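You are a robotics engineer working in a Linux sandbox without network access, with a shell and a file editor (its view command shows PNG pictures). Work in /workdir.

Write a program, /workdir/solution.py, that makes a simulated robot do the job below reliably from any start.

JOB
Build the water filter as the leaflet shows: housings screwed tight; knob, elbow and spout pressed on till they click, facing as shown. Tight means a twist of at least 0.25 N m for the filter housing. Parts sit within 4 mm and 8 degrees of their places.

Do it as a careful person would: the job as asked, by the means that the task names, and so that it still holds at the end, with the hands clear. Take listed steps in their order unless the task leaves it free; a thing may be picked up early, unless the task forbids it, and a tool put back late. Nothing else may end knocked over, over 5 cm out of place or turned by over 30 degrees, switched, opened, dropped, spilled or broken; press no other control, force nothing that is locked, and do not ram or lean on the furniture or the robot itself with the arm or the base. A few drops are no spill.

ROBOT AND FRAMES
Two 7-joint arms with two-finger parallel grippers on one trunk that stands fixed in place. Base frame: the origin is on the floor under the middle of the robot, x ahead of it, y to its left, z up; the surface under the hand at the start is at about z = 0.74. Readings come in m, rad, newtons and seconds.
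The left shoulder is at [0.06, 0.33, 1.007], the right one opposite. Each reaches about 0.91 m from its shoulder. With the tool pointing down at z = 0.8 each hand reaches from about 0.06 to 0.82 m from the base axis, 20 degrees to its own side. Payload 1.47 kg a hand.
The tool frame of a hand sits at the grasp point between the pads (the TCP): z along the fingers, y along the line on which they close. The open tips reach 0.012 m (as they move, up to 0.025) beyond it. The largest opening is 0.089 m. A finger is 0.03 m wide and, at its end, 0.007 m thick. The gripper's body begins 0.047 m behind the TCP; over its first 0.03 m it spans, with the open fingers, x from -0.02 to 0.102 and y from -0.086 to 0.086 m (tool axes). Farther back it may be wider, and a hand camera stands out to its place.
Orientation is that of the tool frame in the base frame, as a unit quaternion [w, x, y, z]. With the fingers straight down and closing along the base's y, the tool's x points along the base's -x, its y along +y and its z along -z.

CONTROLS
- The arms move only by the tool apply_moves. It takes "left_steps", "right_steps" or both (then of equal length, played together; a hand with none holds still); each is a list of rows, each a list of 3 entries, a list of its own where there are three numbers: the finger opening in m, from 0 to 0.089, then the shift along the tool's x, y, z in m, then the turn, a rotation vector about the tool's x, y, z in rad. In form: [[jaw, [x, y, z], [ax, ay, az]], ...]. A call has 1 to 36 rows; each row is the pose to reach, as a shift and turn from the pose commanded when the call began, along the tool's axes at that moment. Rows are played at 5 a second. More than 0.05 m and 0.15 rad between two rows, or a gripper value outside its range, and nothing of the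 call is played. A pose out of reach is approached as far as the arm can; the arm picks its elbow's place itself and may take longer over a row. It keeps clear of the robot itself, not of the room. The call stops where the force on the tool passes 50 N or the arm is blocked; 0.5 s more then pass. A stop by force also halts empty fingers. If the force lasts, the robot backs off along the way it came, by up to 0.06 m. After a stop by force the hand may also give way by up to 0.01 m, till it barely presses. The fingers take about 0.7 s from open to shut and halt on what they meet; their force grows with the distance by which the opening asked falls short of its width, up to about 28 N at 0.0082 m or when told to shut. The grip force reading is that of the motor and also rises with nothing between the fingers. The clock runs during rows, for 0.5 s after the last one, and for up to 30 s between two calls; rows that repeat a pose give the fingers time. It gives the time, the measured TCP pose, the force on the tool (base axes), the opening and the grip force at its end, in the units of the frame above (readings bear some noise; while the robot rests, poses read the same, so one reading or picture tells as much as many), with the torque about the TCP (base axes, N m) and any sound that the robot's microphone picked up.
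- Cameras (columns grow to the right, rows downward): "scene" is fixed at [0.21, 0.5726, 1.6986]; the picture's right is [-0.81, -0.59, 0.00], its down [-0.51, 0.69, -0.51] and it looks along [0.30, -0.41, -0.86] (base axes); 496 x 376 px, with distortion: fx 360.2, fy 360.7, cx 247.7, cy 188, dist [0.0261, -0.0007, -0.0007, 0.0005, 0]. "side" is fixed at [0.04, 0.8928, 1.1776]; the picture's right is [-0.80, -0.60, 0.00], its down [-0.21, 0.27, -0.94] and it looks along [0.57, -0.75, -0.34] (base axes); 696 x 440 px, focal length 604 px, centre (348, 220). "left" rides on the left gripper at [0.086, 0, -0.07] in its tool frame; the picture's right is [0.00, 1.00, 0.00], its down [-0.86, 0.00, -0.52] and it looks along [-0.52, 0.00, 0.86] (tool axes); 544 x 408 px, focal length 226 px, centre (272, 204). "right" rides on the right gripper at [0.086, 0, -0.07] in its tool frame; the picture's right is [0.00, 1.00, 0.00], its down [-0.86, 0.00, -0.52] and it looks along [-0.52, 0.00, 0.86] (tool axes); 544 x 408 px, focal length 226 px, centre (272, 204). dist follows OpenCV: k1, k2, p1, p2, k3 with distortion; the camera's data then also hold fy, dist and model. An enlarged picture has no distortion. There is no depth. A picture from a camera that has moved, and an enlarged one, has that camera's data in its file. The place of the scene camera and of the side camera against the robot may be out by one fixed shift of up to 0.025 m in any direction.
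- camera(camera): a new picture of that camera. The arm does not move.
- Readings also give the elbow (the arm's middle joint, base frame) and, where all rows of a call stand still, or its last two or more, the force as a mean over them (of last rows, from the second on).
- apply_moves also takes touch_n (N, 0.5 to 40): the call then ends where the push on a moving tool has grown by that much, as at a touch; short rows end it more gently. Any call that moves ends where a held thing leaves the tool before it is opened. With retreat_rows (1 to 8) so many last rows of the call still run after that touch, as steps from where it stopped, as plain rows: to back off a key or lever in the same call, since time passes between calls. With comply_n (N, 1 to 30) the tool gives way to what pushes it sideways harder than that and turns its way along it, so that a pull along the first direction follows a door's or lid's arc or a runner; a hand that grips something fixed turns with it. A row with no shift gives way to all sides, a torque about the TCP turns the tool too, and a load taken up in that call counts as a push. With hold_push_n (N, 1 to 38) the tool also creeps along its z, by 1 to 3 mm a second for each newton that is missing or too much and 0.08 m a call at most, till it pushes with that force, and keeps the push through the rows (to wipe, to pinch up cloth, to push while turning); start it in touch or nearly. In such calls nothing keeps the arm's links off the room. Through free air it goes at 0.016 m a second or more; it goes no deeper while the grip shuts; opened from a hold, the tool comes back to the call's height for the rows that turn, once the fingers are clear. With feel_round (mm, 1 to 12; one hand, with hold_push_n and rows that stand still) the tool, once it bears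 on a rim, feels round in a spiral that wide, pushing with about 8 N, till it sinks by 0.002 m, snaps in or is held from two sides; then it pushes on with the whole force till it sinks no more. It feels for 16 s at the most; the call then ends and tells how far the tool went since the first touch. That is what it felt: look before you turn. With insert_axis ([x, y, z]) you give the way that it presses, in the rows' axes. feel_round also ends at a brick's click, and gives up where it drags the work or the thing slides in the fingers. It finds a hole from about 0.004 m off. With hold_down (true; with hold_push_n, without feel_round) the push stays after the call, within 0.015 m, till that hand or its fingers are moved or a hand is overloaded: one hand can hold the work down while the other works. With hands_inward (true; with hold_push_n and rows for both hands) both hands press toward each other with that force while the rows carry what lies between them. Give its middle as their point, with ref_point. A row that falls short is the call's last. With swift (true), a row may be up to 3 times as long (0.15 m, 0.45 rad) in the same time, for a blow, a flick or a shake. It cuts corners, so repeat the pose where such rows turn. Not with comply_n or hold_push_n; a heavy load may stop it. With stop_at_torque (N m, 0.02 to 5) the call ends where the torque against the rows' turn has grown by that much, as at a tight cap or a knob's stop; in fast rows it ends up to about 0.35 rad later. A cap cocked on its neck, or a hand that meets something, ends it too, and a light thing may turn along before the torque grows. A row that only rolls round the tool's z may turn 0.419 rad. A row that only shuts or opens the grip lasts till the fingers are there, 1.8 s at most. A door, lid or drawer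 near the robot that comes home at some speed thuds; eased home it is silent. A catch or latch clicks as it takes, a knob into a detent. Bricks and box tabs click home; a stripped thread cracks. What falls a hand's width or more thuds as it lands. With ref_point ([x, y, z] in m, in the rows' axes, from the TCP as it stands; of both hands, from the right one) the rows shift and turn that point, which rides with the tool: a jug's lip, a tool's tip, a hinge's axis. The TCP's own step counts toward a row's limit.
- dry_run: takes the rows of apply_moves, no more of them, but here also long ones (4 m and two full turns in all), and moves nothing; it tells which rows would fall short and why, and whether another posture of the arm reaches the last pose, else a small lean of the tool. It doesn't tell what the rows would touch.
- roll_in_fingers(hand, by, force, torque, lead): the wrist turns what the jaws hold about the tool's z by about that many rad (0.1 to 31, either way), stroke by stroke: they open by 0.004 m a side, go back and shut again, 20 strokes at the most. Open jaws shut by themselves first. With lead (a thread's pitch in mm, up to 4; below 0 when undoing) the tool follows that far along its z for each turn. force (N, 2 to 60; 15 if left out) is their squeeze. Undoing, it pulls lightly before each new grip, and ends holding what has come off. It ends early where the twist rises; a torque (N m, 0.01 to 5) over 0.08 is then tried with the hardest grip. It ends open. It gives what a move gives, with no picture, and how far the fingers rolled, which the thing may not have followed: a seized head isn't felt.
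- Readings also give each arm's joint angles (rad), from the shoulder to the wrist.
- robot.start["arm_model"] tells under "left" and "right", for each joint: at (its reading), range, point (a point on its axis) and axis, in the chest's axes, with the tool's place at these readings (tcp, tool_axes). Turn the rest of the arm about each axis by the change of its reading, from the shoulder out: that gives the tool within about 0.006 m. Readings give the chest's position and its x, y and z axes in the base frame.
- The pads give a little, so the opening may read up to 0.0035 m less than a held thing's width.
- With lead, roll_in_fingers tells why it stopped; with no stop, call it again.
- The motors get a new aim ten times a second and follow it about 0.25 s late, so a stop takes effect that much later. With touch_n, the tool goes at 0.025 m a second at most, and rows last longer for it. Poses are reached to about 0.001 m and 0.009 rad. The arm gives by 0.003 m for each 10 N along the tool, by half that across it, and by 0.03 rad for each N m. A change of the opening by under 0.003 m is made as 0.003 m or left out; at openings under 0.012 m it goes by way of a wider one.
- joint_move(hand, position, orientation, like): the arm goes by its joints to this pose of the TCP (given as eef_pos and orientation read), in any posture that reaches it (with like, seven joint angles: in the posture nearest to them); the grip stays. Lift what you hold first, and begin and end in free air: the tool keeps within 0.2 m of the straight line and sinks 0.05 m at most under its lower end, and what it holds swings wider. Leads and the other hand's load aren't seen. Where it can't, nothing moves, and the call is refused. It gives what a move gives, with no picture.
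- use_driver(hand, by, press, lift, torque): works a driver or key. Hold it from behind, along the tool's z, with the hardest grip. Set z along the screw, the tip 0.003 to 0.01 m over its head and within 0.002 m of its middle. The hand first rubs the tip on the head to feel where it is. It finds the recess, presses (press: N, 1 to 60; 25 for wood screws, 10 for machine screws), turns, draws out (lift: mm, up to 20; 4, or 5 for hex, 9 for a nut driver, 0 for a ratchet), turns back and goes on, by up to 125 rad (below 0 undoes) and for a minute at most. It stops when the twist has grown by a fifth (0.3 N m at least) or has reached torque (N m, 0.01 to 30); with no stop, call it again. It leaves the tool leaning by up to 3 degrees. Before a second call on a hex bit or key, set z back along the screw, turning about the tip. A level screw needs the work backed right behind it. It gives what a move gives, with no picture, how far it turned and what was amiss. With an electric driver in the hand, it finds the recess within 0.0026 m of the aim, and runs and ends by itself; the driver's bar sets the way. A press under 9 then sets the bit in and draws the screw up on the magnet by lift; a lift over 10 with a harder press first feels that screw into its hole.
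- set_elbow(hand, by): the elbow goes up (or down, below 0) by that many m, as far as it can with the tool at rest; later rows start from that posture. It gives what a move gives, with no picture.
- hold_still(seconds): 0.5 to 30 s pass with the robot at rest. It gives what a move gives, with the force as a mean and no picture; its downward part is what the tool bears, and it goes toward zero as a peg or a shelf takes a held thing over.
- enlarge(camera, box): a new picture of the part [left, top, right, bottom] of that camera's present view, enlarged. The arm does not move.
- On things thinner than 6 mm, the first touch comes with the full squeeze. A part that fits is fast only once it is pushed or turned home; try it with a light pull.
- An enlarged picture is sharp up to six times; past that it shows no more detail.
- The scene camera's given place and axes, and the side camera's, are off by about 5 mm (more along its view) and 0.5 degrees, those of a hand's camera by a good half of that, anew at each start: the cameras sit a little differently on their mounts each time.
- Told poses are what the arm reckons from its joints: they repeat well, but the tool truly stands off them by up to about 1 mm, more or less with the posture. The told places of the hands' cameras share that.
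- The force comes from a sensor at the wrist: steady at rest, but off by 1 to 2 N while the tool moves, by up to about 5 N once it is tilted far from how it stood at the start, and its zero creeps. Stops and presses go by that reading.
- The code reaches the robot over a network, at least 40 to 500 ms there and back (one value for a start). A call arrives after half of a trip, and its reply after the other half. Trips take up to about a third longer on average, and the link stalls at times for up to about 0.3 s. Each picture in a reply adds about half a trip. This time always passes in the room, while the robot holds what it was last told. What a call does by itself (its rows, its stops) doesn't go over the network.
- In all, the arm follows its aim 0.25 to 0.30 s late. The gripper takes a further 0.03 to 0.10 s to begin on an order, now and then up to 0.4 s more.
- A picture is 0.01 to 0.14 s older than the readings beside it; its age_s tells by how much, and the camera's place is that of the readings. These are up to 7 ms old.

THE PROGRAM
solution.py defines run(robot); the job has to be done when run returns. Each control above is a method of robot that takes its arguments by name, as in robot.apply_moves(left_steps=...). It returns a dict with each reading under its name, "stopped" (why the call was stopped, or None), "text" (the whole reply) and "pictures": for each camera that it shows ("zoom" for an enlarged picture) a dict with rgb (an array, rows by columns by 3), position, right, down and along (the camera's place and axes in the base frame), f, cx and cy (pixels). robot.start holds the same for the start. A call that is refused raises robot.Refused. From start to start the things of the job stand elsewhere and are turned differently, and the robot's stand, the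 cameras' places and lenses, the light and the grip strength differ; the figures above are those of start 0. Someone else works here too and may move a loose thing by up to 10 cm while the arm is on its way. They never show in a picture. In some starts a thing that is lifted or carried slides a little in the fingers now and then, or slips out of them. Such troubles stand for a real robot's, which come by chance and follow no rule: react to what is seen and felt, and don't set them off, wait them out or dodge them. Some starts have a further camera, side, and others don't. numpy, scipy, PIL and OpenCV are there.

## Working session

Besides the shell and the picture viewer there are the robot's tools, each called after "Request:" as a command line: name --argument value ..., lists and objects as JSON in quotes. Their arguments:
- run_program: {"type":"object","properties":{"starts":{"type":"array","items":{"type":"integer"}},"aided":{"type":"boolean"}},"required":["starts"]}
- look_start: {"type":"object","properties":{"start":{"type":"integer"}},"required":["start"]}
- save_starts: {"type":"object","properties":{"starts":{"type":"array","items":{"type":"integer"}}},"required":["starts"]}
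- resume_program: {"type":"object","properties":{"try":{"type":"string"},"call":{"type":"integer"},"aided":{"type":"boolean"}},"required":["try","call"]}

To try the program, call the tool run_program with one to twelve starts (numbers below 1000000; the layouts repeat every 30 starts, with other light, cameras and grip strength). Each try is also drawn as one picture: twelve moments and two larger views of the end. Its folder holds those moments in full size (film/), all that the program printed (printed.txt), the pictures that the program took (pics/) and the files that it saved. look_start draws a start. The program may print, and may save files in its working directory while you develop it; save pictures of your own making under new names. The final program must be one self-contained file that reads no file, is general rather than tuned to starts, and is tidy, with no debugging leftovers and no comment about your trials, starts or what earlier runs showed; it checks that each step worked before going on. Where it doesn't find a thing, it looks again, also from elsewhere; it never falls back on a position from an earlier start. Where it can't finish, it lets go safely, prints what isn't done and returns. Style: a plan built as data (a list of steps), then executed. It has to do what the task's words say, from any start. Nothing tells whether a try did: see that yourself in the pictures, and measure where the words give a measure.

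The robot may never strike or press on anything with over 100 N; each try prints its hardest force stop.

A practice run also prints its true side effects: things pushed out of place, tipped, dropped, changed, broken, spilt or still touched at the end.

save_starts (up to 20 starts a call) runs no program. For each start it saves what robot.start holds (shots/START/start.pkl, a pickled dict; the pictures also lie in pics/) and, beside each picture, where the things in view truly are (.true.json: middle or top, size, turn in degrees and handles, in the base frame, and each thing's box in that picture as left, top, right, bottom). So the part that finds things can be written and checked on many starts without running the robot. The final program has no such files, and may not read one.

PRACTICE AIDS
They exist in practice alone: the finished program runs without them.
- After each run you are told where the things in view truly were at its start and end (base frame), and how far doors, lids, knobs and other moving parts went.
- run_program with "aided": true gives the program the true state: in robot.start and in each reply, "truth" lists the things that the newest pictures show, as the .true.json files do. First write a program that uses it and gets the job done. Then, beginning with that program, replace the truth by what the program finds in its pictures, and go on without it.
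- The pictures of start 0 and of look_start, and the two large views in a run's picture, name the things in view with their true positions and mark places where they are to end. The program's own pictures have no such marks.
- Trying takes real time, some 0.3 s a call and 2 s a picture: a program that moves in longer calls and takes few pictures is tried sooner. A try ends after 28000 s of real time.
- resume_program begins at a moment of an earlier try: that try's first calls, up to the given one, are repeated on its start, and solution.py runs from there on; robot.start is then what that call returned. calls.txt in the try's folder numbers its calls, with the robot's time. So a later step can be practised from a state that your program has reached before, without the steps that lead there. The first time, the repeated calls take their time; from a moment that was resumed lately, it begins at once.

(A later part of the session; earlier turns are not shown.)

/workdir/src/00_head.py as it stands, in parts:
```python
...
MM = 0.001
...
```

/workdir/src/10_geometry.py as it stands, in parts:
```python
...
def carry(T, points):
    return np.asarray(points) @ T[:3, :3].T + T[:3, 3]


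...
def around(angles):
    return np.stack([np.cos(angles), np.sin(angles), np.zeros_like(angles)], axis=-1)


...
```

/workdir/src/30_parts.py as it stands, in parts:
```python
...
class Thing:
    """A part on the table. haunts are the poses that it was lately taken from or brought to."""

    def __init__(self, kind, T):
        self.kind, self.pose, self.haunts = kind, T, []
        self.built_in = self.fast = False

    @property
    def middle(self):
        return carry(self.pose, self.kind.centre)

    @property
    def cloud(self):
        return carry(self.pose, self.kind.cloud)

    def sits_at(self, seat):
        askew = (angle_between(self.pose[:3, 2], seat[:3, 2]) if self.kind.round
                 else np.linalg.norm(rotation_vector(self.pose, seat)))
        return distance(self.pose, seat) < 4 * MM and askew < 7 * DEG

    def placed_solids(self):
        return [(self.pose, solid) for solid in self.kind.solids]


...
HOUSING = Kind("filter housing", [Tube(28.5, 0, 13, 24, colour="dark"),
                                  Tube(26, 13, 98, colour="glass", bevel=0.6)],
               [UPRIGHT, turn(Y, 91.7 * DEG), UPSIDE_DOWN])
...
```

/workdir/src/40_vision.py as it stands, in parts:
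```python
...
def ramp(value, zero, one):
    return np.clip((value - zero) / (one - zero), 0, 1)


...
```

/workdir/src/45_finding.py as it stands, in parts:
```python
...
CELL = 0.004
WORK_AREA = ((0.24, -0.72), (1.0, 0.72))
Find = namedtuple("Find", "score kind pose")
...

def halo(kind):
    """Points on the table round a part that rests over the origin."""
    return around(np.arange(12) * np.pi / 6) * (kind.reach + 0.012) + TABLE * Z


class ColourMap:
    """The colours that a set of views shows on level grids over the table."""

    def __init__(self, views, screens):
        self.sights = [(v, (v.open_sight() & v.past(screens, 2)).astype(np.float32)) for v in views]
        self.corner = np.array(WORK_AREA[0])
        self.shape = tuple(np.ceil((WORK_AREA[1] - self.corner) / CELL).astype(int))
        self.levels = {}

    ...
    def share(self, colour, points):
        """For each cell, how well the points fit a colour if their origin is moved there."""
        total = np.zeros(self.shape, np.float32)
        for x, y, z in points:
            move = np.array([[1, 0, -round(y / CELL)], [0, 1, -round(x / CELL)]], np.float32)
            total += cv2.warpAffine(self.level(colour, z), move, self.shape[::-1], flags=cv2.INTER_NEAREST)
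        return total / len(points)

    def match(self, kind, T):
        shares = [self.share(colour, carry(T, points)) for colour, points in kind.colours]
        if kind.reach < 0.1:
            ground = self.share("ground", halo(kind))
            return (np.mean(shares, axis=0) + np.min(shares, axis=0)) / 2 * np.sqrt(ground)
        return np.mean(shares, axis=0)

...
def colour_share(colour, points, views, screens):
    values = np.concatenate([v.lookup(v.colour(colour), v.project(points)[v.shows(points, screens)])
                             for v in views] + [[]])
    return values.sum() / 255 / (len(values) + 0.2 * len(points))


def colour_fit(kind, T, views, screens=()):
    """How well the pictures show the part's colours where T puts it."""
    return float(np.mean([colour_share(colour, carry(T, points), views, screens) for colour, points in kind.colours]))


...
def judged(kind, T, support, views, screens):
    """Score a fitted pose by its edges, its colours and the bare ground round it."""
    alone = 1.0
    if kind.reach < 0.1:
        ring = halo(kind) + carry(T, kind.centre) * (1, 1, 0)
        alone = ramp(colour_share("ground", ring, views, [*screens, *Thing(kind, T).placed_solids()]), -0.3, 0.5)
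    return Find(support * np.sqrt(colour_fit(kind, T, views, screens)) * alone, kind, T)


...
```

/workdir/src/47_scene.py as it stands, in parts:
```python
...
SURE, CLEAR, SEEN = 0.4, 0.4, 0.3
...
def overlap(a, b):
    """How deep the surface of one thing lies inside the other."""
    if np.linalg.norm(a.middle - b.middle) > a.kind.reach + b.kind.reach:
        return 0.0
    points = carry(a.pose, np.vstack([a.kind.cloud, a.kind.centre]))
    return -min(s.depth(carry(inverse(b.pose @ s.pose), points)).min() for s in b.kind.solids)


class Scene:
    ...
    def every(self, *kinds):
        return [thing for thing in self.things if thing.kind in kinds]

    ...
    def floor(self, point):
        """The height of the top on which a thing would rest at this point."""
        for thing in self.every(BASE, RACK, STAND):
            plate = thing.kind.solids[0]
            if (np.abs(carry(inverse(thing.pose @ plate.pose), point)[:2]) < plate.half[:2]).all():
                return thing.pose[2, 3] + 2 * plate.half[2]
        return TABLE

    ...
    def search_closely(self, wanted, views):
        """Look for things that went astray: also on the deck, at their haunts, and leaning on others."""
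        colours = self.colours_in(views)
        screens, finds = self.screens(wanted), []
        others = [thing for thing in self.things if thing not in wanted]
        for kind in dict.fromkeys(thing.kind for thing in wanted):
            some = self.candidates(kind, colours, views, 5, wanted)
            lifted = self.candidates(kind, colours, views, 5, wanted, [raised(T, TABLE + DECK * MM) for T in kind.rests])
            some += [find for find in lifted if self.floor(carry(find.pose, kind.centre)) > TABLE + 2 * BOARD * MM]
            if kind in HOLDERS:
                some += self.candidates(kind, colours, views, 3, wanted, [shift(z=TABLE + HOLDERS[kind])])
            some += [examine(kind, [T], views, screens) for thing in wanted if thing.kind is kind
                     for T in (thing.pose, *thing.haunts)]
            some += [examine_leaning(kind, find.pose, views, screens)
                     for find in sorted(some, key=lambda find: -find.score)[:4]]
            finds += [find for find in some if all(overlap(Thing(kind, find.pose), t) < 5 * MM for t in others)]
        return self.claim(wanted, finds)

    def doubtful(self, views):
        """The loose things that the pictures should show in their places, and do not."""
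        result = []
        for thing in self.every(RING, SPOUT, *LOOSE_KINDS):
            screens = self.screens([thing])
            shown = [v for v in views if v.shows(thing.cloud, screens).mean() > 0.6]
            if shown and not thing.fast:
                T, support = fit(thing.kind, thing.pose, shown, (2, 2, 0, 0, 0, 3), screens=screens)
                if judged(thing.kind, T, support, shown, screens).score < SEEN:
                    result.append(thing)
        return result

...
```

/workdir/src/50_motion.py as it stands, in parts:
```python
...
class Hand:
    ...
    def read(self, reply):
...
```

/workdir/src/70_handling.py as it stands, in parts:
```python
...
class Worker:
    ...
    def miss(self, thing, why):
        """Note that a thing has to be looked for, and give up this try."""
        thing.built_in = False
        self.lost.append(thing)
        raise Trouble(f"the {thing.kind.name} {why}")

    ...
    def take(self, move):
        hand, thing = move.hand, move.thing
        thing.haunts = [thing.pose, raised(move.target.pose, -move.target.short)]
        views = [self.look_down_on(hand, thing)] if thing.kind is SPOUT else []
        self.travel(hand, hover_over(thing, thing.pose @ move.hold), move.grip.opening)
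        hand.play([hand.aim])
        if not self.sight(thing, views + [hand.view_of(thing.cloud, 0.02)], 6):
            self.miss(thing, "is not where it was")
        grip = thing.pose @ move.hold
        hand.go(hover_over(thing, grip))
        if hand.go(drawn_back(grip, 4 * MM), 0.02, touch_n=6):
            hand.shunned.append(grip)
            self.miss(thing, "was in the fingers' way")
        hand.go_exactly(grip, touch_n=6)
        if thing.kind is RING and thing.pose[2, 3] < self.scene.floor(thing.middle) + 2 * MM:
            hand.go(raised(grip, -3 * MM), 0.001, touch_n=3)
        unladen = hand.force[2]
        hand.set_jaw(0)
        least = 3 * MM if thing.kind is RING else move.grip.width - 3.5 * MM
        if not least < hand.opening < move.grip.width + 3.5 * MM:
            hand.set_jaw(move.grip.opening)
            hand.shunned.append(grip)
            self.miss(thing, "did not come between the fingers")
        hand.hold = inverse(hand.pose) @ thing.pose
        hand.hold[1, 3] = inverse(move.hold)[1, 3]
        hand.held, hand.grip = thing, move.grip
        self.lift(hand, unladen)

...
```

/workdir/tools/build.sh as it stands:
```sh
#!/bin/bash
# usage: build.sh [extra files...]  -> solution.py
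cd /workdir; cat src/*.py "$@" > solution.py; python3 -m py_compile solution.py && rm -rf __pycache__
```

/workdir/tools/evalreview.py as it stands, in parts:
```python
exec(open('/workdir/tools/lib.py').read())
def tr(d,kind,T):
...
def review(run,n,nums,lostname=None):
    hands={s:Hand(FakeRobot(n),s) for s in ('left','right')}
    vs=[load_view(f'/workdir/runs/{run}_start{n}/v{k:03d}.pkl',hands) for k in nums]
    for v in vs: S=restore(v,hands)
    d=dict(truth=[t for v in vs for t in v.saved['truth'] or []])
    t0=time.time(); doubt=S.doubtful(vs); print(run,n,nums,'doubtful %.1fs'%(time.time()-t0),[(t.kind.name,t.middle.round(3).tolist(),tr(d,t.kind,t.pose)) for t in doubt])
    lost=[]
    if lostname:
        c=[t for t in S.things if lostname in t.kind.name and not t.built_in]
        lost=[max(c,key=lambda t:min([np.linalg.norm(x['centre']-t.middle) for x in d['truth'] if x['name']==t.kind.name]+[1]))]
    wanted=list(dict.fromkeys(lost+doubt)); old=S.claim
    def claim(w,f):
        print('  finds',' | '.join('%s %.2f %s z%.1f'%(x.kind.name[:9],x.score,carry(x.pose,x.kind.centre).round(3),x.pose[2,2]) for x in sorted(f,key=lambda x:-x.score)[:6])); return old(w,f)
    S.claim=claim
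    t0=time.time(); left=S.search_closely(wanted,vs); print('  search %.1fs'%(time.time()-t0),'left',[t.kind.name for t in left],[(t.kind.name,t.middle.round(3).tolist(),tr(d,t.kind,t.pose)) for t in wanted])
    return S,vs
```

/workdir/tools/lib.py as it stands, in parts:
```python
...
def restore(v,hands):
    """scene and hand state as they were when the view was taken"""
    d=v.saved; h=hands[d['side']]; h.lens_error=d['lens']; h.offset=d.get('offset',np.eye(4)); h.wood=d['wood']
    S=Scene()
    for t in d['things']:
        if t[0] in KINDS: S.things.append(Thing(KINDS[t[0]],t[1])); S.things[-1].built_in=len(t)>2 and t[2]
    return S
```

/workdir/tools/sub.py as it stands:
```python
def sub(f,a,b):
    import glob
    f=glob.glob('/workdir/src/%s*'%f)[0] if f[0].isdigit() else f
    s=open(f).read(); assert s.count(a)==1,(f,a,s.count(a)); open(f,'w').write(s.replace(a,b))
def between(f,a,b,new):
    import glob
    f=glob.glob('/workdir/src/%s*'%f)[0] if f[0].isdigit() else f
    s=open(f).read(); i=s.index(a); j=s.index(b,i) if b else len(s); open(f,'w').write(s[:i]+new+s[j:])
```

```bash
cd /workdir; python3 - <<'E'
exec(open('/workdir/tools/sub.py').read())
between('45','def halo(','class ColourMap','''def halo(kind, T):
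    """Points round a part, on the top that it rests on."""
    foot = (*carry(T, kind.centre)[:2], carry(T, kind.cloud)[:, 2].min() + MM)
    return around(np.arange(12) * np.pi / 6) * (kind.reach + 0.012) + foot


''')
sub('45','ground = self.share("ground", halo(kind))','ground = self.share("ground", halo(kind, T))')
sub('45','''        ring = halo(kind) + carry(T, kind.centre) * (1, 1, 0)
        alone = ramp(colour_share("ground", ring, views, [*screens, *Thing(kind, T).placed_solids()]), -0.3, 0.5)
''','''        ground = colour_share("ground", halo(kind, T), views, [*screens, *Thing(kind, T).placed_solids()])
        alone = ramp(ground, -0.3, 0.5)
''')
sub('45','WORK_AREA = ((0.24, -0.72), (1.0, 0.72))','WORK_AREA = ((0.2, -0.72), (1.0, 0.72))')
sub('47','''                if judged(thing.kind, T, support, shown, screens).score < SEEN:
''','''                if support * np.sqrt(colour_fit(thing.kind, T, shown, screens)) < SEEN / (1 + thing.built_in):
''')
sub('/workdir/tools/lib.py',"    return S\n" if False else "S.things[-1].built_in=len(t)>2 and t[2]\n","""S.things[-1].built_in=len(t)>2 and t[2]
    for h_ in S.every(HOUSING):
        for t in S.things: t.fast|=bool(h_.built_in and t.built_in and np.linalg.norm((t.middle-h_.middle)[:2])<0.01)
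""")
E
cat tools/evalscene.py; python3 - <<'E'
exec(open('/workdir/tools/evalreview.py').read())
review('017',1,[81,82,83]); review('017',2,[82,83,84])
review('017',3,[53,54,55]); review('017',3,[71,72,73],'knob'); 
review('017',6,[59,60,61],'housing'); 
review('017',8,[32,33,34],'sealing'); review('017',9,[63,64,65],'elbow')
E
```

```text
exec(open('/workdir/tools/lib.py').read())
cal=pickle.load(open('/workdir/exp/calib.pkl','rb'))
im=[]; scenes={}
for n in map(int,sys.argv[1:]):
    H,V=load_run(survey_dir(n),n); truth=pickle.load(open(survey_dir(n)+'/truth.pkl','rb'))
    for s in H: H[s].lens_error,B,H[s].wood=cal[n,s]
    W=V[:4]+V[8:12]; S=Scene(); t=time.time(); miss=S.take_stock(W)
    line=[]
    for th in S.things:
        c=[np.array(q['centre']) for q in truth if q['name']==th.kind.name]
        if c:
            e=min(np.linalg.norm(th.middle-q) for q in c)
            if e>0.004: line.append('%s off %.0f'%(th.kind.name,e*1000))
    good={};bad={}
    for f in S.finds:
        c=[np.array(q['centre']) for q in truth if q['name']==f.kind.name]
        ok=min(np.linalg.norm(carry(f.pose,f.kind.centre)-q) for q in c)<0.012
        if not ok and f.score>0.5: line.append((f.kind.name,carry(f.pose,f.kind.centre).round(3).tolist(),round(f.pose[2,2],1)))
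        (good if ok else bad).setdefault(f.kind.name[:9],[]).append(round(float(f.score),2))
    print(n,round(time.time()-t),'s miss',miss,line,' | '.join('%s %s/%s'%(k,','.join(map(str,good.get(k,[]))),max(bad.get(k,[0]))) for k in dict.fromkeys(list(good)+list(bad))),flush=True)
017 1 [81, 82, 83] doubtful 0.4s []
  finds 
  search 0.0s left [] []
017 2 [82, 83, 84] doubtful 0.3s []
  finds 
  search 0.0s left [] []
017 3 [53, 54, 55] doubtful 0.5s []
  finds 
  search 0.0s left [] []
017 3 [71, 72, 73] doubtful 0.2s [('tap knob', [0.431, -0.003, 0.805], 'err [-37.  25. -56.] tilt 0/10')]
  finds tap knob 0.72 [0.393 0.023 0.75 ] z1.0 | tap knob 0.68 [0.393 0.023 0.749] z1.0 | tap knob 0.41 [ 0.596 -0.075  0.782] z1.0 | tap knob 0.38 [ 0.597 -0.072  0.784] z1.0 | tap knob 0.34 [0.58  0.183 0.782] z1.0 | tap knob 0.31 [0.656 0.128 0.754] z0.0
  search 2.4s left [] [('tap knob', [0.393, 0.023, 0.75], 'err [ 1. -1. -0.] tilt 0/0')]
017 6 [59, 60, 61] doubtful 0.4s []
  finds filter ho 0.55 [0.385 0.104 0.789] z1.0 | filter ho 0.49 [0.385 0.104 0.791] z1.0 | filter ho 0.49 [0.385 0.104 0.788] z1.0 | filter ho 0.48 [0.385 0.104 0.788] z1.0 | filter ho 0.26 [ 0.596 -0.051  0.799] z-0.0 | filter ho 0.25 [ 0.571 -0.041  0.799] z-0.0
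  search 3.1s left [] [('filter housing', [0.385, 0.104, 0.789], 'err [1. 1. 0.] tilt 0/0')]
017 8 [32, 33, 34] doubtful 0.3s []
  finds sealing r 0.76 [0.589 0.003 0.784] z0.9 | sealing r 0.76 [0.589 0.003 0.784] z0.9 | sealing r 0.48 [0.592 0.003 0.774] z1.0 | sealing r 0.48 [0.592 0.003 0.774] z1.0 | sealing r 0.00 [0.59  0.086 0.774] z1.0 | sealing r 0.00 [0.59  0.175 0.774] z1.0
  search 1.3s left [] [('sealing ring', [0.589, 0.003, 0.784], 'err [-0. -0.  1.] tilt 23/23')]
017 9 [63, 64, 65] doubtful 0.2s [('inlet elbow', [0.416, 0.0, 0.759], 'err [ -4. -16. -11.] tilt 90/32')]
  finds inlet elb 0.85 [ 0.413 -0.016  0.748] z0.0 | inlet elb 0.73 [ 0.413 -0.016  0.748] z-0.0 | inlet elb 0.23 [ 0.417 -0.014  0.756] z1.0 | inlet elb 0.15 [ 0.414 -0.007  0.759] z0.9
  search 1.6s left [] [('inlet elbow', [0.413, -0.016, 0.748], 'err [-1. -0.  0.] tilt 90/90')]
```

```bash
cd /workdir; python3 - <<'E'
exec(open('/workdir/tools/sub.py').read())
sub('30','''    """A part on the table. haunts are the poses that it was lately taken from or brought to."""
''','''    """A part on the table.

    haunts are the poses that it was lately taken from or brought to, and mirages
    the places where a closer look did not find it.
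    """
''')
sub('30','self.kind, self.pose, self.haunts = kind, T, []','self.kind, self.pose, self.haunts, self.mirages = kind, T, [], []')
sub('47','''            finds += [find for find in some if all(overlap(Thing(kind, find.pose), t) < 5 * MM for t in others)]
''','''            mirages = [point for thing in wanted if thing.kind is kind for point in thing.mirages]
            for find in some:
                here = Thing(kind, find.pose)
                if all(overlap(here, other) < 5 * MM for other in others):
                    doubts = sum(np.linalg.norm(point - here.middle) < 0.01 for point in mirages)
                    finds.append(find._replace(score=find.score * 0.85 ** doubts))
''')
sub('70','''            self.miss(thing, "is not where it was")''','''            thing.mirages.append(thing.middle)
            self.miss(thing, "is not where it was")''')
E
tools/build.sh exp/dbg.py
```

```text
(no output)
```

Request:
run_program --starts '[10,11,12,13,14,15,16,17,18,19,30,34]' --aided true

```text
start 10: the program ran to its end; ended at 1402 s after 623 calls; force stops 0; side effects: none; picture: runs/019_start10/film.png
truly, at the start (base frame, m): sealing ring middle [0.706, 0.045, 0.762], turned -87.0 degrees; white cartridge middle [0.467, 0.395, 0.777], turned -137.0 degrees; end plug middle [0.389, 0.087, 0.749], turned 44.0 degrees; sealing ring middle [0.709, -0.04, 0.762], turned -87.0 degrees; black cartridge middle [0.643, 0.167, 0.777], turned 76.0 degrees; end plug middle [0.509, 0.162, 0.749], turned -130.0 degrees; sealing ring middle [0.713, -0.125, 0.762], turned -87.0 degrees; blue cartridge middle [0.729, 0.14, 0.777], turned -33.0 degrees; end plug middle [0.433, 0.194, 0.749], turned -117.0 degrees; drip cup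 middle [0.739, 0.357, 0.75], turned -150.0 degrees; drip grate middle [0.642, 0.367, 0.747], turned 92.0 degrees; filter housing middle [0.445, -0.311, 0.767], turned -3.0 degrees; filter housing middle [0.508, -0.404, 0.767], turned 179.0 degrees; filter housing middle [0.504, -0.521, 0.767], turned -156.0 degrees; tap knob middle [0.703, -0.204, 0.749], turned -142.0 degrees; inlet elbow middle [0.632, -0.273, 0.76], turned 59.0 degrees
truly, at the end (base frame, m): sealing ring middle [0.589, -0.101, 0.774], turned 162.0 degrees; white cartridge middle [0.59, 0.069, 0.809], turned -168.0 degrees; end plug middle [0.589, -0.016, 0.847], turned 59.0 degrees; sealing ring middle [0.589, -0.016, 0.774], turned -78.0 degrees; black cartridge middle [0.589, -0.016, 0.809], turned 61.0 degrees; end plug middle [0.59, 0.069, 0.847], turned -131.0 degrees; sealing ring middle [0.589, 0.068, 0.774], turned -148.0 degrees; blue cartridge middle [0.59, -0.101, 0.809], turned -75.0 degrees; end plug middle [0.589, -0.101, 0.847], turned -162.0 degrees; drip cup middle [0.53, -0.181, 0.782], turned 166.0 degrees; drip grate middle [0.529, -0.181, 0.793], turned 48.0 degrees; filter housing middle [0.589, -0.101, 0.825], turned -118.0 degrees; filter housing middle [0.589, -0.016, 0.825], turned -100.0 degrees; filter housing middle [0.59, 0.069, 0.825], turned -139.0 degrees; tap knob middle [0.518, -0.101, 0.786], turned -112.0 degrees; inlet elbow middle [0.518, 0.095, 0.795], turned -89.0 degrees
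/workdir/runs/019_start10
spout pressed into the o: the spout did not click
spout pressed into the o: no hand can take the spout there
spout pressed into the o: no hand can take the spout there
spout pressed into the o: no hand can take the spout there
spout pressed into the o: no hand can take the spout there
spout pressed into the o: no hand can take the spout there
spout pressed into the o: no hand can take the spout there
Not done from this step on: spout pressed into the outlet.

start 11: the program ran to its end; ended at 1731 s after 815 calls; force stops 0; side effects: none; picture: runs/019_start11/film.png
truly, at the start (base frame, m): sealing ring middle [0.704, 0.147, 0.762], turned -79.0 degrees; white cartridge middle [0.558, 0.538, 0.777], turned 168.0 degrees; end plug middle [0.743, 0.349, 0.749], turned -159.0 degrees; sealing ring middle [0.719, 0.063, 0.762], turned -79.0 degrees; black cartridge middle [0.668, 0.469, 0.777], turned 77.0 degrees; end plug middle [0.392, 0.239, 0.749], turned 85.0 degrees; sealing ring middle [0.735, -0.02, 0.762], turned -79.0 degrees; blue cartridge middle [0.518, 0.366, 0.777], turned -77.0 degrees; end plug middle [0.382, 0.45, 0.749], turned 86.0 degrees; drip cup middle [0.655, 0.314, 0.75], turned 162.0 degrees; drip grate middle [0.808, 0.446, 0.747], turned 12.0 degrees; filter housing middle [0.398, 0.01, 0.767], turned -6.0 degrees; filter housing middle [0.396, -0.175, 0.767], turned 157.0 degrees; filter housing middle [0.503, -0.416, 0.767], turned 94.0 degrees; tap knob middle [0.606, -0.288, 0.749], turned 48.0 degrees; inlet elbow middle [0.538, -0.097, 0.748], turned -65.0 degrees
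truly, at the end (base frame, m): sealing ring middle [0.589, 0.219, 0.774], turned -118.0 degrees; white cartridge middle [0.59, 0.219, 0.809], turned 137.0 degrees; end plug middle [0.587, 0.049, 0.847], turned 170.0 degrees; sealing ring middle [0.588, 0.133, 0.774], turned -114.0 degrees; black cartridge middle [0.589, 0.134, 0.809], turned 46.0 degrees; end plug middle [0.59, 0.218, 0.847], turned 84.0 degrees; sealing ring middle [0.587, 0.048, 0.774], turned 119.0 degrees; blue cartridge middle [0.587, 0.049, 0.809], turned -107.0 degrees; end plug middle [0.589, 0.133, 0.847], turned 40.0 degrees; drip cup middle [0.655, 0.314, 0.75], turned 162.0 degrees; drip grate middle [0.808, 0.446, 0.747], turned 12.0 degrees; filter housing middle [0.587, 0.049, 0.825], turned -164.0 degrees; filter housing middle [0.59, 0.219, 0.825], turned -127.0 degrees; filter housing middle [0.589, 0.134, 0.825], turned -160.0 degrees; tap knob middle [0.516, 0.05, 0.786], turned -75.0 degrees; inlet elbow middle [0.518, 0.249, 0.799], turned 44.0 degrees
/workdir/runs/019_start11
ring round the right nec: the sealing ring slipped out of the fingers
ring round the right nec: the sealing ring slipped out of the fingers
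plug into the black cart: the end plug slipped out of the fingers
housing screwed onto the: the filter housing is not where it was
elbow pressed into the i: the right hand cannot reach its place
elbow pressed into the i: the inlet elbow did not click
elbow pressed into the i: the inlet elbow has turned in the fingers
elbow pressed into the i: the inlet elbow was not found
elbow pressed into the i: the inlet elbow was not found
elbow pressed into the i: the inlet elbow was not found
elbow pressed into the i: the inlet elbow was not found
Not done from this step on: elbow pressed into the inlet.

start 12: the program ran to its end; ended at 493 s after 270 calls; force stops 0; side effects: none; picture: runs/019_start12/film.png
truly, at the start (base frame, m): sealing ring middle [0.698, 0.032, 0.762], turned -86.0 degrees; white cartridge middle [0.367, -0.017, 0.777], turned 119.0 degrees; end plug middle [0.843, 0.154, 0.749], turned -108.0 degrees; sealing ring middle [0.703, -0.052, 0.762], turned -86.0 degrees; black cartridge middle [0.374, 0.394, 0.777], turned -13.0 degrees; end plug middle [0.524, 0.388, 0.749], turned -144.0 degrees; sealing ring middle [0.709, -0.137, 0.762], turned -86.0 degrees; blue cartridge middle [0.345, 0.132, 0.777], turned 2.0 degrees; end plug middle [0.548, 0.313, 0.749], turned 169.0 degrees; drip cup middle [0.537, 0.173, 0.75], turned 57.0 degrees; drip grate middle [0.643, 0.278, 0.747], turned 34.0 degrees; filter housing middle [0.388, -0.201, 0.767], turned -168.0 degrees; filter housing middle [0.683, -0.571, 0.767], turned -169.0 degrees; filter housing middle [0.448, -0.313, 0.767], turned 158.0 degrees; tap knob middle [0.491, -0.491, 0.749], turned -13.0 degrees; inlet elbow middle [0.702, -0.457, 0.748], turned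 96.0 degrees
truly, at the end (base frame, m): sealing ring middle [0.59, -0.014, 0.774], turned -28.0 degrees; white cartridge middle [0.59, 0.069, 0.809], turned 134.0 degrees; end plug middle [0.59, -0.016, 0.847], turned -63.0 degrees; sealing ring middle [0.589, -0.1, 0.774], turned -180.0 degrees; black cartridge middle [0.59, -0.016, 0.809], turned -15.0 degrees; end plug middle [0.448, 0.232, 0.749], turned 85.0 degrees; sealing ring middle [0.591, 0.07, 0.774], turned -72.0 degrees; blue cartridge middle [0.591, -0.1, 0.809], turned -118.0 degrees; end plug middle [0.59, 0.07, 0.847], turned 140.0 degrees; drip cup middle [0.537, 0.173, 0.75], turned 57.0 degrees; drip grate middle [0.643, 0.278, 0.747], turned 34.0 degrees; filter housing middle [0.388, -0.201, 0.767], turned -168.0 degrees; filter housing middle [0.683, -0.571, 0.767], turned -169.0 degrees; filter housing middle [0.448, -0.313, 0.767], turned 158.0 degrees; tap knob middle [0.491, -0.491, 0.749], turned -13.0 degrees; inlet elbow middle [0.702, -0.457, 0.748], turned 96.0 degrees
/workdir/runs/019_start12
black cartridge into the: the black cartridge slipped out of the fingers
plug into the black cart: the end plug slipped out of the fingers
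plug into the blue cartr: no hand can take the end plug there
plug into the blue cartr: no hand can take the end plug there
plug into the blue cartr: no hand can take the end plug there
plug into the blue cartr: no hand can take the end plug there
plug into the blue cartr: no hand can take the end plug there
plug into the blue cartr: no hand can take the end plug there
plug into the blue cartr: no hand can take the end plug there
Not done from this step on: plug into the blue cartridge.

start 13: the program ran to its end; ended at 1554 s after 576 calls; force stops 0; side effects: none; picture: runs/019_start13/film.png
truly, at the start (base frame, m): sealing ring middle [0.709, 0.22, 0.762], turned -94.0 degrees; white cartridge middle [0.393, 0.157, 0.777], turned -73.0 degrees; end plug middle [0.365, 0.259, 0.749], turned -170.0 degrees; sealing ring middle [0.703, 0.135, 0.762], turned -94.0 degrees; black cartridge middle [0.65, 0.379, 0.777], turned 115.0 degrees; end plug middle [0.425, 0.072, 0.749], turned -12.0 degrees; sealing ring middle [0.697, 0.051, 0.762], turned -94.0 degrees; blue cartridge middle [0.452, 0.397, 0.777], turned -88.0 degrees; end plug middle [0.602, 0.462, 0.749], turned -7.0 degrees; drip cup middle [0.641, 0.58, 0.75], turned 85.0 degrees; drip grate middle [0.386, 0.557, 0.747], turned 86.0 degrees; filter housing middle [0.392, -0.164, 0.767], turned -26.0 degrees; filter housing middle [0.75, -0.339, 0.767], turned -152.0 degrees; filter housing middle [0.359, -0.284, 0.767], turned 30.0 degrees; tap knob middle [0.423, -0.008, 0.749], turned -127.0 degrees; inlet elbow middle [0.578, -0.103, 0.748], turned -82.0 degrees
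truly, at the end (base frame, m): sealing ring middle [0.591, 0.22, 0.774], turned 156.0 degrees; white cartridge middle [0.59, 0.22, 0.809], turned -63.0 degrees; end plug middle [0.589, 0.135, 0.847], turned -177.0 degrees; sealing ring middle [0.589, 0.134, 0.774], turned -24.0 degrees; black cartridge middle [0.589, 0.135, 0.809], turned 62.0 degrees; end plug middle [0.59, 0.219, 0.847], turned -3.0 degrees; sealing ring middle [0.59, 0.05, 0.774], turned 156.0 degrees; blue cartridge middle [0.589, 0.05, 0.809], turned -119.0 degrees; end plug middle [0.589, 0.05, 0.847], turned -55.0 degrees; drip cup middle [0.641, 0.58, 0.75], turned 85.0 degrees; drip grate middle [0.386, 0.557, 0.747], turned 86.0 degrees; filter housing middle [0.59, 0.135, 0.825], turned -126.0 degrees; filter housing middle [0.59, 0.22, 0.825], turned -126.0 degrees; filter housing middle [0.589, 0.05, 0.825], turned -81.0 degrees; tap knob middle [0.518, 0.05, 0.786], turned 56.0 degrees; inlet elbow middle [0.578, -0.103, 0.748], turned -82.0 degrees
/workdir/runs/019_start13
black cartridge into the: the black cartridge slipped out of the fingers
elbow pressed into the i: the inlet elbow was in the fingers' way
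elbow pressed into the i: the inlet elbow was in the fingers' way
elbow pressed into the i: the inlet elbow was in the fingers' way
elbow pressed into the i: the inlet elbow was in the fingers' way
elbow pressed into the i: the inlet elbow was in the fingers' way
elbow pressed into the i: the inlet elbow was in the fingers' way
elbow pressed into the i: the inlet elbow was in the fingers' way
Not done from this step on: elbow pressed into the inlet.

start 14: the program ran to its end; ended at 877 s after 356 calls; force stops 0; side effects: none; picture: runs/019_start14/film.png
truly, at the start (base frame, m): sealing ring middle [0.702, 0.252, 0.762], turned -87.0 degrees; white cartridge middle [0.685, 0.439, 0.777], turned -65.0 degrees; end plug middle [0.615, 0.488, 0.749], turned 72.0 degrees; sealing ring middle [0.705, 0.167, 0.762], turned -87.0 degrees; black cartridge middle [0.502, 0.61, 0.777], turned -56.0 degrees; end plug middle [0.391, 0.184, 0.749], turned 91.0 degrees; sealing ring middle [0.709, 0.082, 0.762], turned -87.0 degrees; blue cartridge middle [0.837, 0.455, 0.777], turned 46.0 degrees; end plug middle [0.627, 0.391, 0.749], turned -87.0 degrees; drip cup middle [0.502, 0.385, 0.75], turned 83.0 degrees; drip grate middle [0.616, 0.63, 0.747], turned 106.0 degrees; filter housing middle [0.388, 0.076, 0.767], turned -76.0 degrees; filter housing middle [0.83, -0.135, 0.767], turned 106.0 degrees; filter housing middle [0.536, -0.102, 0.767], turned -2.0 degrees; tap knob middle [0.403, -0.105, 0.749], turned 177.0 degrees; inlet elbow middle [0.438, -0.29, 0.748], turned -87.0 degrees
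truly, at the end (base frame, m): sealing ring middle [0.588, 0.272, 0.774], turned -31.0 degrees; white cartridge middle [0.588, 0.271, 0.809], turned -94.0 degrees; end plug middle [0.589, 0.101, 0.847], turned 31.0 degrees; sealing ring middle [0.588, 0.185, 0.774], turned -146.0 degrees; black cartridge middle [0.588, 0.186, 0.809], turned -104.0 degrees; end plug middle [0.588, 0.185, 0.847], turned 108.0 degrees; sealing ring middle [0.589, 0.101, 0.774], turned -42.0 degrees; blue cartridge middle [0.589, 0.101, 0.809], turned 62.0 degrees; end plug middle [0.588, 0.27, 0.847], turned -131.0 degrees; drip cup middle [0.502, 0.385, 0.75], turned 83.0 degrees; drip grate middle [0.616, 0.63, 0.747], turned 106.0 degrees; filter housing middle [0.588, 0.271, 0.825], turned -128.0 degrees; filter housing middle [0.83, -0.135, 0.767], turned 106.0 degrees; filter housing middle [0.589, 0.186, 0.825], turned -129.0 degrees; tap knob middle [0.403, -0.105, 0.749], turned 177.0 degrees; inlet elbow middle [0.438, -0.29, 0.748], turned -87.0 degrees
/workdir/runs/019_start14
housing screwed onto the: no hand can take the filter housing there
housing screwed onto the: no hand can take the filter housing there
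housing screwed onto the: no hand can take the filter housing there
housing screwed onto the: no hand can take the filter housing there
housing screwed onto the: no hand can take the filter housing there
housing screwed onto the: no hand can take the filter housing there
housing screwed onto the: no hand can take the filter housing there
Not done from this step on: housing screwed onto the right neck.

start 15: the program ran to its end; ended at 839 s after 383 calls; force stops 0; side effects: wf bell1 is still touched; picture: runs/019_start15/film.png
truly, at the start (base frame, m): sealing ring middle [0.76, 0.32, 0.762], turned -85.0 degrees; white cartridge middle [0.453, 0.348, 0.777], turned 20.0 degrees; end plug middle [0.447, 0.22, 0.749], turned -28.0 degrees; sealing ring middle [0.767, 0.235, 0.762], turned -85.0 degrees; black cartridge middle [0.661, 0.402, 0.777], turned 169.0 degrees; end plug middle [0.663, 0.472, 0.749], turned -50.0 degrees; sealing ring middle [0.775, 0.15, 0.762], turned -85.0 degrees; blue cartridge middle [0.528, 0.453, 0.777], turned 59.0 degrees; end plug middle [0.559, 0.591, 0.749], turned 71.0 degrees; drip cup middle [0.734, 0.435, 0.75], turned -105.0 degrees; drip grate middle [0.686, 0.556, 0.747], turned 174.0 degrees; filter housing middle [0.402, -0.026, 0.767], turned -38.0 degrees; filter housing middle [0.541, -0.166, 0.767], turned 8.0 degrees; filter housing middle [0.414, -0.178, 0.767], turned -74.0 degrees; tap knob middle [0.729, 0.015, 0.749], turned 118.0 degrees; inlet elbow middle [0.638, -0.125, 0.748], turned 95.0 degrees
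truly, at the end (base frame, m): sealing ring middle [0.641, 0.271, 0.774], turned 154.0 degrees; white cartridge middle [0.64, 0.27, 0.809], turned 8.0 degrees; end plug middle [0.64, 0.269, 0.847], turned -26.0 degrees; sealing ring middle [0.64, 0.186, 0.774], turned -44.0 degrees; black cartridge middle [0.64, 0.185, 0.809], turned 156.0 degrees; end plug middle [0.64, 0.186, 0.847], turned -80.0 degrees; sealing ring middle [0.639, 0.101, 0.774], turned -44.0 degrees; blue cartridge middle [0.64, 0.1, 0.809], turned 0.0 degrees; end plug middle [0.64, 0.1, 0.847], turned 12.0 degrees; drip cup middle [0.734, 0.435, 0.75], turned -105.0 degrees; drip grate middle [0.686, 0.556, 0.747], turned 174.0 degrees; filter housing middle [0.64, 0.185, 0.825], turned -125.0 degrees; filter housing middle [0.33, -0.518, 1.027], turned -20.0 degrees; filter housing middle [0.64, 0.27, 0.825], turned -126.0 degrees; tap knob middle [0.729, 0.015, 0.749], turned 118.0 degrees; inlet elbow middle [0.638, -0.125, 0.748], turned 95.0 degrees
/workdir/runs/019_start15
blue cartridge into the : the blue cartridge slipped out of the fingers
housing screwed onto the: the filter housing has turned in the fingers
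housing screwed onto the: it found no way there; nothing moved
housing screwed onto the: it found no way there; nothing moved
housing screwed onto the: it found no way there; nothing moved
housing screwed onto the: it found no way there; nothing moved
housing screwed onto the: it found no way there; nothing moved
housing screwed onto the: it found no way there; nothing moved
letting go: it found no way there; nothing moved
hands clear: it found no way there; nothing moved
Not done from this step on: housing screwed onto the right neck.

start 16: the program ran to its end; ended at 1474 s after 606 calls; force stops 0; side effects: none; picture: runs/019_start16/film.png
truly, at the start (base frame, m): sealing ring middle [0.71, 0.206, 0.762], turned -88.0 degrees; white cartridge middle [0.849, 0.33, 0.777], turned 143.0 degrees; end plug middle [0.428, 0.149, 0.749], turned -166.0 degrees; sealing ring middle [0.713, 0.121, 0.762], turned -88.0 degrees; black cartridge middle [0.466, 0.439, 0.777], turned 30.0 degrees; end plug middle [0.861, 0.218, 0.749], turned 4.0 degrees; sealing ring middle [0.715, 0.036, 0.762], turned -88.0 degrees; blue cartridge middle [0.385, 0.316, 0.777], turned 119.0 degrees; end plug middle [0.776, 0.458, 0.749], turned 100.0 degrees; drip cup middle [0.67, 0.367, 0.75], turned -137.0 degrees; drip grate middle [0.528, 0.297, 0.747], turned -53.0 degrees; filter housing middle [0.388, -0.392, 0.767], turned 72.0 degrees; filter housing middle [0.352, -0.249, 0.767], turned 102.0 degrees; filter housing middle [0.425, -0.129, 0.767], turned 146.0 degrees; tap knob middle [0.542, -0.207, 0.749], turned 27.0 degrees; inlet elbow middle [0.551, -0.261, 0.748], turned -104.0 degrees
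truly, at the end (base frame, m): sealing ring middle [0.589, 0.168, 0.774], turned -180.0 degrees; white cartridge middle [0.588, 0.168, 0.809], turned 172.0 degrees; end plug middle [0.589, 0.168, 0.847], turned -153.0 degrees; sealing ring middle [0.588, 0.084, 0.774], turned -178.0 degrees; black cartridge middle [0.588, 0.082, 0.809], turned -18.0 degrees; end plug middle [0.587, -0.001, 0.847], turned 33.0 degrees; sealing ring middle [0.588, -0.002, 0.774], turned -46.0 degrees; blue cartridge middle [0.587, -0.002, 0.809], turned 88.0 degrees; end plug middle [0.588, 0.082, 0.847], turned 91.0 degrees; drip cup middle [0.527, -0.081, 0.782], turned -178.0 degrees; drip grate middle [0.526, -0.081, 0.793], turned -174.0 degrees; filter housing middle [0.587, -0.002, 0.825], turned -82.0 degrees; filter housing middle [0.588, 0.083, 0.825], turned -141.0 degrees; filter housing middle [0.588, 0.168, 0.825], turned -125.0 degrees; tap knob middle [0.516, -0.002, 0.786], turned 56.0 degrees; inlet elbow middle [0.517, 0.193, 0.795], turned -90.0 degrees
/workdir/runs/019_start16
plug into the black cart: the end plug did not come between the fingers
spout pressed into the o: the spout did not click
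spout pressed into the o: no hand can take the spout there
spout pressed into the o: no hand can take the spout there
spout pressed into the o: no hand can take the spout there
spout pressed into the o: no hand can take the spout there
spout pressed into the o: no hand can take the spout there
spout pressed into the o: no hand can take the spout there
Not done from this step on: spout pressed into the outlet.

start 17: the program ran to its end; ended at 1392 s after 592 calls; force stops 0; side effects: none; picture: runs/019_start17/film.png
truly, at the start (base frame, m): sealing ring middle [0.726, 0.156, 0.762], turned -90.0 degrees; white cartridge middle [0.766, 0.513, 0.777], turned -86.0 degrees; end plug middle [0.795, 0.359, 0.749], turned 28.0 degrees; sealing ring middle [0.726, 0.071, 0.762], turned -90.0 degrees; black cartridge middle [0.432, 0.12, 0.777], turned 2.0 degrees; end plug middle [0.378, 0.441, 0.749], turned -169.0 degrees; sealing ring middle [0.725, -0.014, 0.762], turned -90.0 degrees; blue cartridge middle [0.703, 0.384, 0.777], turned 127.0 degrees; end plug middle [0.612, 0.577, 0.749], turned 156.0 degrees; drip cup middle [0.601, 0.378, 0.75], turned -75.0 degrees; drip grate middle [0.565, 0.485, 0.747], turned 39.0 degrees; filter housing middle [0.523, -0.16, 0.789], turned -103.0 degrees; filter housing middle [0.409, -0.284, 0.767], turned -8.0 degrees; filter housing middle [0.363, -0.096, 0.767], turned 129.0 degrees; tap knob middle [0.407, 0.047, 0.749], turned 105.0 degrees; inlet elbow middle [0.728, -0.113, 0.748], turned -90.0 degrees
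truly, at the end (base frame, m): sealing ring middle [0.589, 0.219, 0.774], turned 171.0 degrees; white cartridge middle [0.59, 0.22, 0.809], turned -85.0 degrees; end plug middle [0.59, 0.05, 0.847], turned 29.0 degrees; sealing ring middle [0.589, 0.135, 0.774], turned -42.0 degrees; black cartridge middle [0.59, 0.135, 0.809], turned 17.0 degrees; end plug middle [0.59, 0.22, 0.847], turned 161.0 degrees; sealing ring middle [0.589, 0.05, 0.774], turned -76.0 degrees; blue cartridge middle [0.59, 0.05, 0.809], turned 97.0 degrees; end plug middle [0.59, 0.135, 0.847], turned 120.0 degrees; drip cup middle [0.529, -0.031, 0.782], turned -120.0 degrees; drip grate middle [0.529, -0.031, 0.793], turned -20.0 degrees; filter housing middle [0.59, 0.22, 0.825], turned 50.0 degrees; filter housing middle [0.589, 0.05, 0.825], turned -82.0 degrees; filter housing middle [0.59, 0.135, 0.825], turned -127.0 degrees; tap knob middle [0.518, 0.05, 0.786], turned -74.0 degrees; inlet elbow middle [0.519, 0.245, 0.795], turned -91.0 degrees
/workdir/runs/019_start17
The water filter is built.

start 18: the program ran to its end; ended at 1491 s after 657 calls; force stops 0; side effects: none; picture: runs/019_start18/film.png
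truly, at the start (base frame, m): sealing ring middle [0.695, 0.115, 0.762], turned -86.0 degrees; white cartridge middle [0.535, 0.366, 0.777], turned -63.0 degrees; end plug middle [0.556, 0.266, 0.749], turned 65.0 degrees; sealing ring middle [0.701, 0.03, 0.762], turned -86.0 degrees; black cartridge middle [0.413, 0.433, 0.777], turned 99.0 degrees; end plug middle [0.595, 0.366, 0.749], turned 0.0 degrees; sealing ring middle [0.708, -0.054, 0.762], turned -86.0 degrees; blue cartridge middle [0.567, 0.511, 0.777], turned -179.0 degrees; end plug middle [0.656, 0.307, 0.749], turned -176.0 degrees; drip cup middle [0.707, 0.224, 0.75], turned -36.0 degrees; drip grate middle [0.325, 0.201, 0.747], turned 96.0 degrees; filter housing middle [0.335, -0.054, 0.767], turned 111.0 degrees; filter housing middle [0.447, -0.212, 0.767], turned 0.0 degrees; filter housing middle [0.728, -0.373, 0.767], turned 26.0 degrees; tap knob middle [0.759, -0.144, 0.749], turned 102.0 degrees; inlet elbow middle [0.423, -0.037, 0.748], turned 87.0 degrees
truly, at the end (base frame, m): sealing ring middle [0.59, 0.17, 0.774], turned -12.0 degrees; white cartridge middle [0.59, 0.169, 0.809], turned -80.0 degrees; end plug middle [0.59, 0.169, 0.847], turned 70.0 degrees; sealing ring middle [0.588, -0.001, 0.774], turned -16.0 degrees; black cartridge middle [0.589, 0.085, 0.809], turned 57.0 degrees; end plug middle [0.588, 0.0, 0.847], turned -32.0 degrees; sealing ring middle [0.589, 0.085, 0.774], turned -169.0 degrees; blue cartridge middle [0.588, 0.0, 0.809], turned 135.0 degrees; end plug middle [0.589, 0.084, 0.847], turned 158.0 degrees; drip cup middle [0.529, -0.08, 0.782], turned -68.0 degrees; drip grate middle [0.53, -0.081, 0.793], turned 80.0 degrees; filter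 housing middle [0.59, 0.085, 0.825], turned -174.0 degrees; filter housing middle [0.59, 0.17, 0.825], turned -126.0 degrees; filter housing middle [0.589, 0.0, 0.825], turned -82.0 degrees; tap knob middle [0.518, 0.0, 0.786], turned 11.0 degrees; inlet elbow middle [0.52, 0.196, 0.795], turned -91.0 degrees
/workdir/runs/019_start18
housing screwed onto the: the filter housing is not where it was
The water filter is built.

start 19: the program ran to its end; ended at 1016 s after 425 calls; force stops 0; side effects: none; picture: runs/019_start19/film.png
truly, at the start (base frame, m): sealing ring middle [0.691, 0.064, 0.762], turned -90.0 degrees; white cartridge middle [0.688, 0.366, 0.777], turned 57.0 degrees; end plug middle [0.583, 0.457, 0.749], turned 139.0 degrees; sealing ring middle [0.691, -0.021, 0.762], turned -90.0 degrees; black cartridge middle [0.771, 0.379, 0.777], turned -101.0 degrees; end plug middle [0.442, 0.149, 0.749], turned -82.0 degrees; sealing ring middle [0.69, -0.106, 0.762], turned -90.0 degrees; blue cartridge middle [0.644, 0.432, 0.777], turned -6.0 degrees; end plug middle [0.706, 0.215, 0.749], turned 166.0 degrees; drip cup middle [0.598, 0.272, 0.75], turned -11.0 degrees; drip grate middle [0.431, 0.314, 0.747], turned 174.0 degrees; filter housing middle [0.529, -0.33, 0.767], turned 164.0 degrees; filter housing middle [0.423, -0.025, 0.767], turned -176.0 degrees; filter housing middle [0.413, -0.153, 0.767], turned 87.0 degrees; tap knob middle [0.637, -0.468, 0.749], turned 147.0 degrees; inlet elbow middle [0.705, -0.407, 0.748], turned 71.0 degrees
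truly, at the end (base frame, m): sealing ring middle [0.59, 0.12, 0.774], turned -147.0 degrees; white cartridge middle [0.591, 0.12, 0.809], turned 27.0 degrees; end plug middle [0.59, -0.05, 0.847], turned 124.0 degrees; sealing ring middle [0.589, -0.05, 0.774], turned -45.0 degrees; black cartridge middle [0.59, 0.035, 0.809], turned -71.0 degrees; end plug middle [0.591, 0.035, 0.847], turned -83.0 degrees; sealing ring middle [0.589, 0.035, 0.774], turned -136.0 degrees; blue cartridge middle [0.59, -0.05, 0.809], turned -52.0 degrees; end plug middle [0.591, 0.12, 0.847], turned 148.0 degrees; drip cup middle [0.598, 0.272, 0.75], turned -11.0 degrees; drip grate middle [0.431, 0.314, 0.747], turned 174.0 degrees; filter housing middle [0.589, -0.05, 0.825], turned -81.0 degrees; filter housing middle [0.591, 0.12, 0.825], turned -142.0 degrees; filter housing middle [0.59, 0.035, 0.825], turned -82.0 degrees; tap knob middle [0.518, -0.049, 0.786], turned -111.0 degrees; inlet elbow middle [0.705, -0.407, 0.748], turned 71.0 degrees
/workdir/runs/019_start19
elbow pressed into the i: no hand can take the inlet elbow there
elbow pressed into the i: no hand can take the inlet elbow there
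elbow pressed into the i: no hand can take the inlet elbow there
elbow pressed into the i: no hand can take the inlet elbow there
elbow pressed into the i: no hand can take the inlet elbow there
elbow pressed into the i: no hand can take the inlet elbow there
elbow pressed into the i: no hand can take the inlet elbow there
Not done from this step on: elbow pressed into the inlet.

start 30: the program ran to its end; ended at 557 s after 306 calls; force stops 0; side effects: none; picture: runs/019_start30/film.png
truly, at the start (base frame, m): sealing ring middle [0.717, 0.11, 0.762], turned -94.0 degrees; white cartridge middle [0.474, 0.524, 0.777], turned 176.0 degrees; end plug middle [0.429, 0.315, 0.749], turned 124.0 degrees; sealing ring middle [0.711, 0.025, 0.762], turned -94.0 degrees; black cartridge middle [0.638, 0.265, 0.777], turned -27.0 degrees; end plug middle [0.43, 0.169, 0.749], turned 24.0 degrees; sealing ring middle [0.705, -0.059, 0.762], turned -94.0 degrees; blue cartridge middle [0.56, 0.388, 0.777], turned 143.0 degrees; end plug middle [0.752, 0.371, 0.749], turned -52.0 degrees; drip cup middle [0.831, 0.449, 0.75], turned 58.0 degrees; drip grate middle [0.601, 0.532, 0.747], turned 105.0 degrees; filter housing middle [0.525, -0.185, 0.789], turned -90.0 degrees; filter housing middle [0.351, -0.035, 0.767], turned 85.0 degrees; filter housing middle [0.329, -0.184, 0.767], turned -130.0 degrees; tap knob middle [0.765, -0.244, 0.749], turned 132.0 degrees; inlet elbow middle [0.449, -0.351, 0.748], turned -37.0 degrees
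truly, at the end (base frame, m): sealing ring middle [0.589, 0.169, 0.774], turned -45.0 degrees; white cartridge middle [0.589, 0.169, 0.809], turned 132.0 degrees; end plug middle [0.273, 0.347, 0.749], turned 41.0 degrees; sealing ring middle [0.588, 0.0, 0.774], turned -50.0 degrees; black cartridge middle [0.589, 0.084, 0.809], turned -42.0 degrees; end plug middle [0.589, 0.169, 0.847], turned 39.0 degrees; sealing ring middle [0.588, 0.084, 0.774], turned -104.0 degrees; blue cartridge middle [0.589, 0.0, 0.809], turned 54.0 degrees; end plug middle [0.589, 0.084, 0.847], turned -66.0 degrees; drip cup middle [0.831, 0.449, 0.75], turned 58.0 degrees; drip grate middle [0.601, 0.532, 0.747], turned 105.0 degrees; filter housing middle [0.525, -0.185, 0.789], turned -90.0 degrees; filter housing middle [0.351, -0.035, 0.767], turned 85.0 degrees; filter housing middle [0.329, -0.184, 0.767], turned -130.0 degrees; tap knob middle [0.765, -0.244, 0.749], turned 132.0 degrees; inlet elbow middle [0.449, -0.351, 0.748], turned -37.0 degrees
/workdir/runs/019_start30
blue cartridge into the : the blue cartridge slipped out of the fingers
plug into the blue cartr: no hand can take the end plug there
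plug into the blue cartr: no hand can take the end plug there
plug into the blue cartr: no hand can take the end plug there
plug into the blue cartr: no hand can take the end plug there
plug into the blue cartr: no hand can take the end plug there
plug into the blue cartr: no hand can take the end plug there
plug into the blue cartr: no hand can take the end plug there
Not done from this step on: plug into the blue cartridge.

start 34: the program ran to its end; ended at 1397 s after 545 calls; force stops 0; side effects: none; picture: runs/019_start34/film.png
truly, at the start (base frame, m): sealing ring middle [0.7, 0.034, 0.762], turned -90.0 degrees; white cartridge middle [0.773, 0.45, 0.777], turned -1.0 degrees; end plug middle [0.686, 0.26, 0.749], turned -145.0 degrees; sealing ring middle [0.7, -0.051, 0.762], turned -90.0 degrees; black cartridge middle [0.398, 0.341, 0.777], turned -147.0 degrees; end plug middle [0.644, 0.474, 0.749], turned 92.0 degrees; sealing ring middle [0.701, -0.136, 0.762], turned -90.0 degrees; blue cartridge middle [0.429, 0.071, 0.777], turned -6.0 degrees; end plug middle [0.745, 0.127, 0.749], turned 38.0 degrees; drip cup middle [0.623, 0.329, 0.75], turned -10.0 degrees; drip grate middle [0.345, 0.09, 0.747], turned 135.0 degrees; filter housing middle [0.388, -0.232, 0.767], turned -114.0 degrees; filter housing middle [0.39, -0.061, 0.767], turned -67.0 degrees; filter housing middle [0.367, -0.401, 0.767], turned 142.0 degrees; tap knob middle [0.735, -0.217, 0.749], turned -75.0 degrees; inlet elbow middle [0.592, -0.285, 0.76], turned -168.0 degrees
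truly, at the end (base frame, m): sealing ring middle [0.587, -0.049, 0.774], turned -31.0 degrees; white cartridge middle [0.586, 0.12, 0.809], turned 15.0 degrees; end plug middle [0.586, 0.12, 0.847], turned -161.0 degrees; sealing ring middle [0.586, 0.035, 0.774], turned -168.0 degrees; black cartridge middle [0.587, 0.035, 0.809], turned -178.0 degrees; end plug middle [0.588, -0.05, 0.847], turned 35.0 degrees; sealing ring middle [0.585, 0.12, 0.774], turned -129.0 degrees; blue cartridge middle [0.588, -0.05, 0.809], turned -20.0 degrees; end plug middle [0.587, 0.035, 0.847], turned 54.0 degrees; drip cup middle [0.623, 0.329, 0.75], turned -10.0 degrees; drip grate middle [0.345, 0.09, 0.747], turned 135.0 degrees; filter housing middle [0.587, 0.035, 0.825], turned -100.0 degrees; filter housing middle [0.586, 0.12, 0.825], turned -171.0 degrees; filter housing middle [0.588, -0.05, 0.825], turned -79.0 degrees; tap knob middle [0.517, -0.051, 0.786], turned 167.0 degrees; inlet elbow middle [0.511, 0.144, 0.796], turned -71.0 degrees
/workdir/runs/019_start34
elbow pressed into the i: the left hand met something
elbow pressed into the i: the inlet elbow does not sit in its place
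elbow pressed into the i: the inlet elbow does not sit in its place
elbow pressed into the i: the inlet elbow does not sit in its place
elbow pressed into the i: the inlet elbow does not sit in its place
elbow pressed into the i: the inlet elbow does not sit in its place
elbow pressed into the i: the inlet elbow does not sit in its place
Not done from this step on: elbow pressed into the inlet.
```

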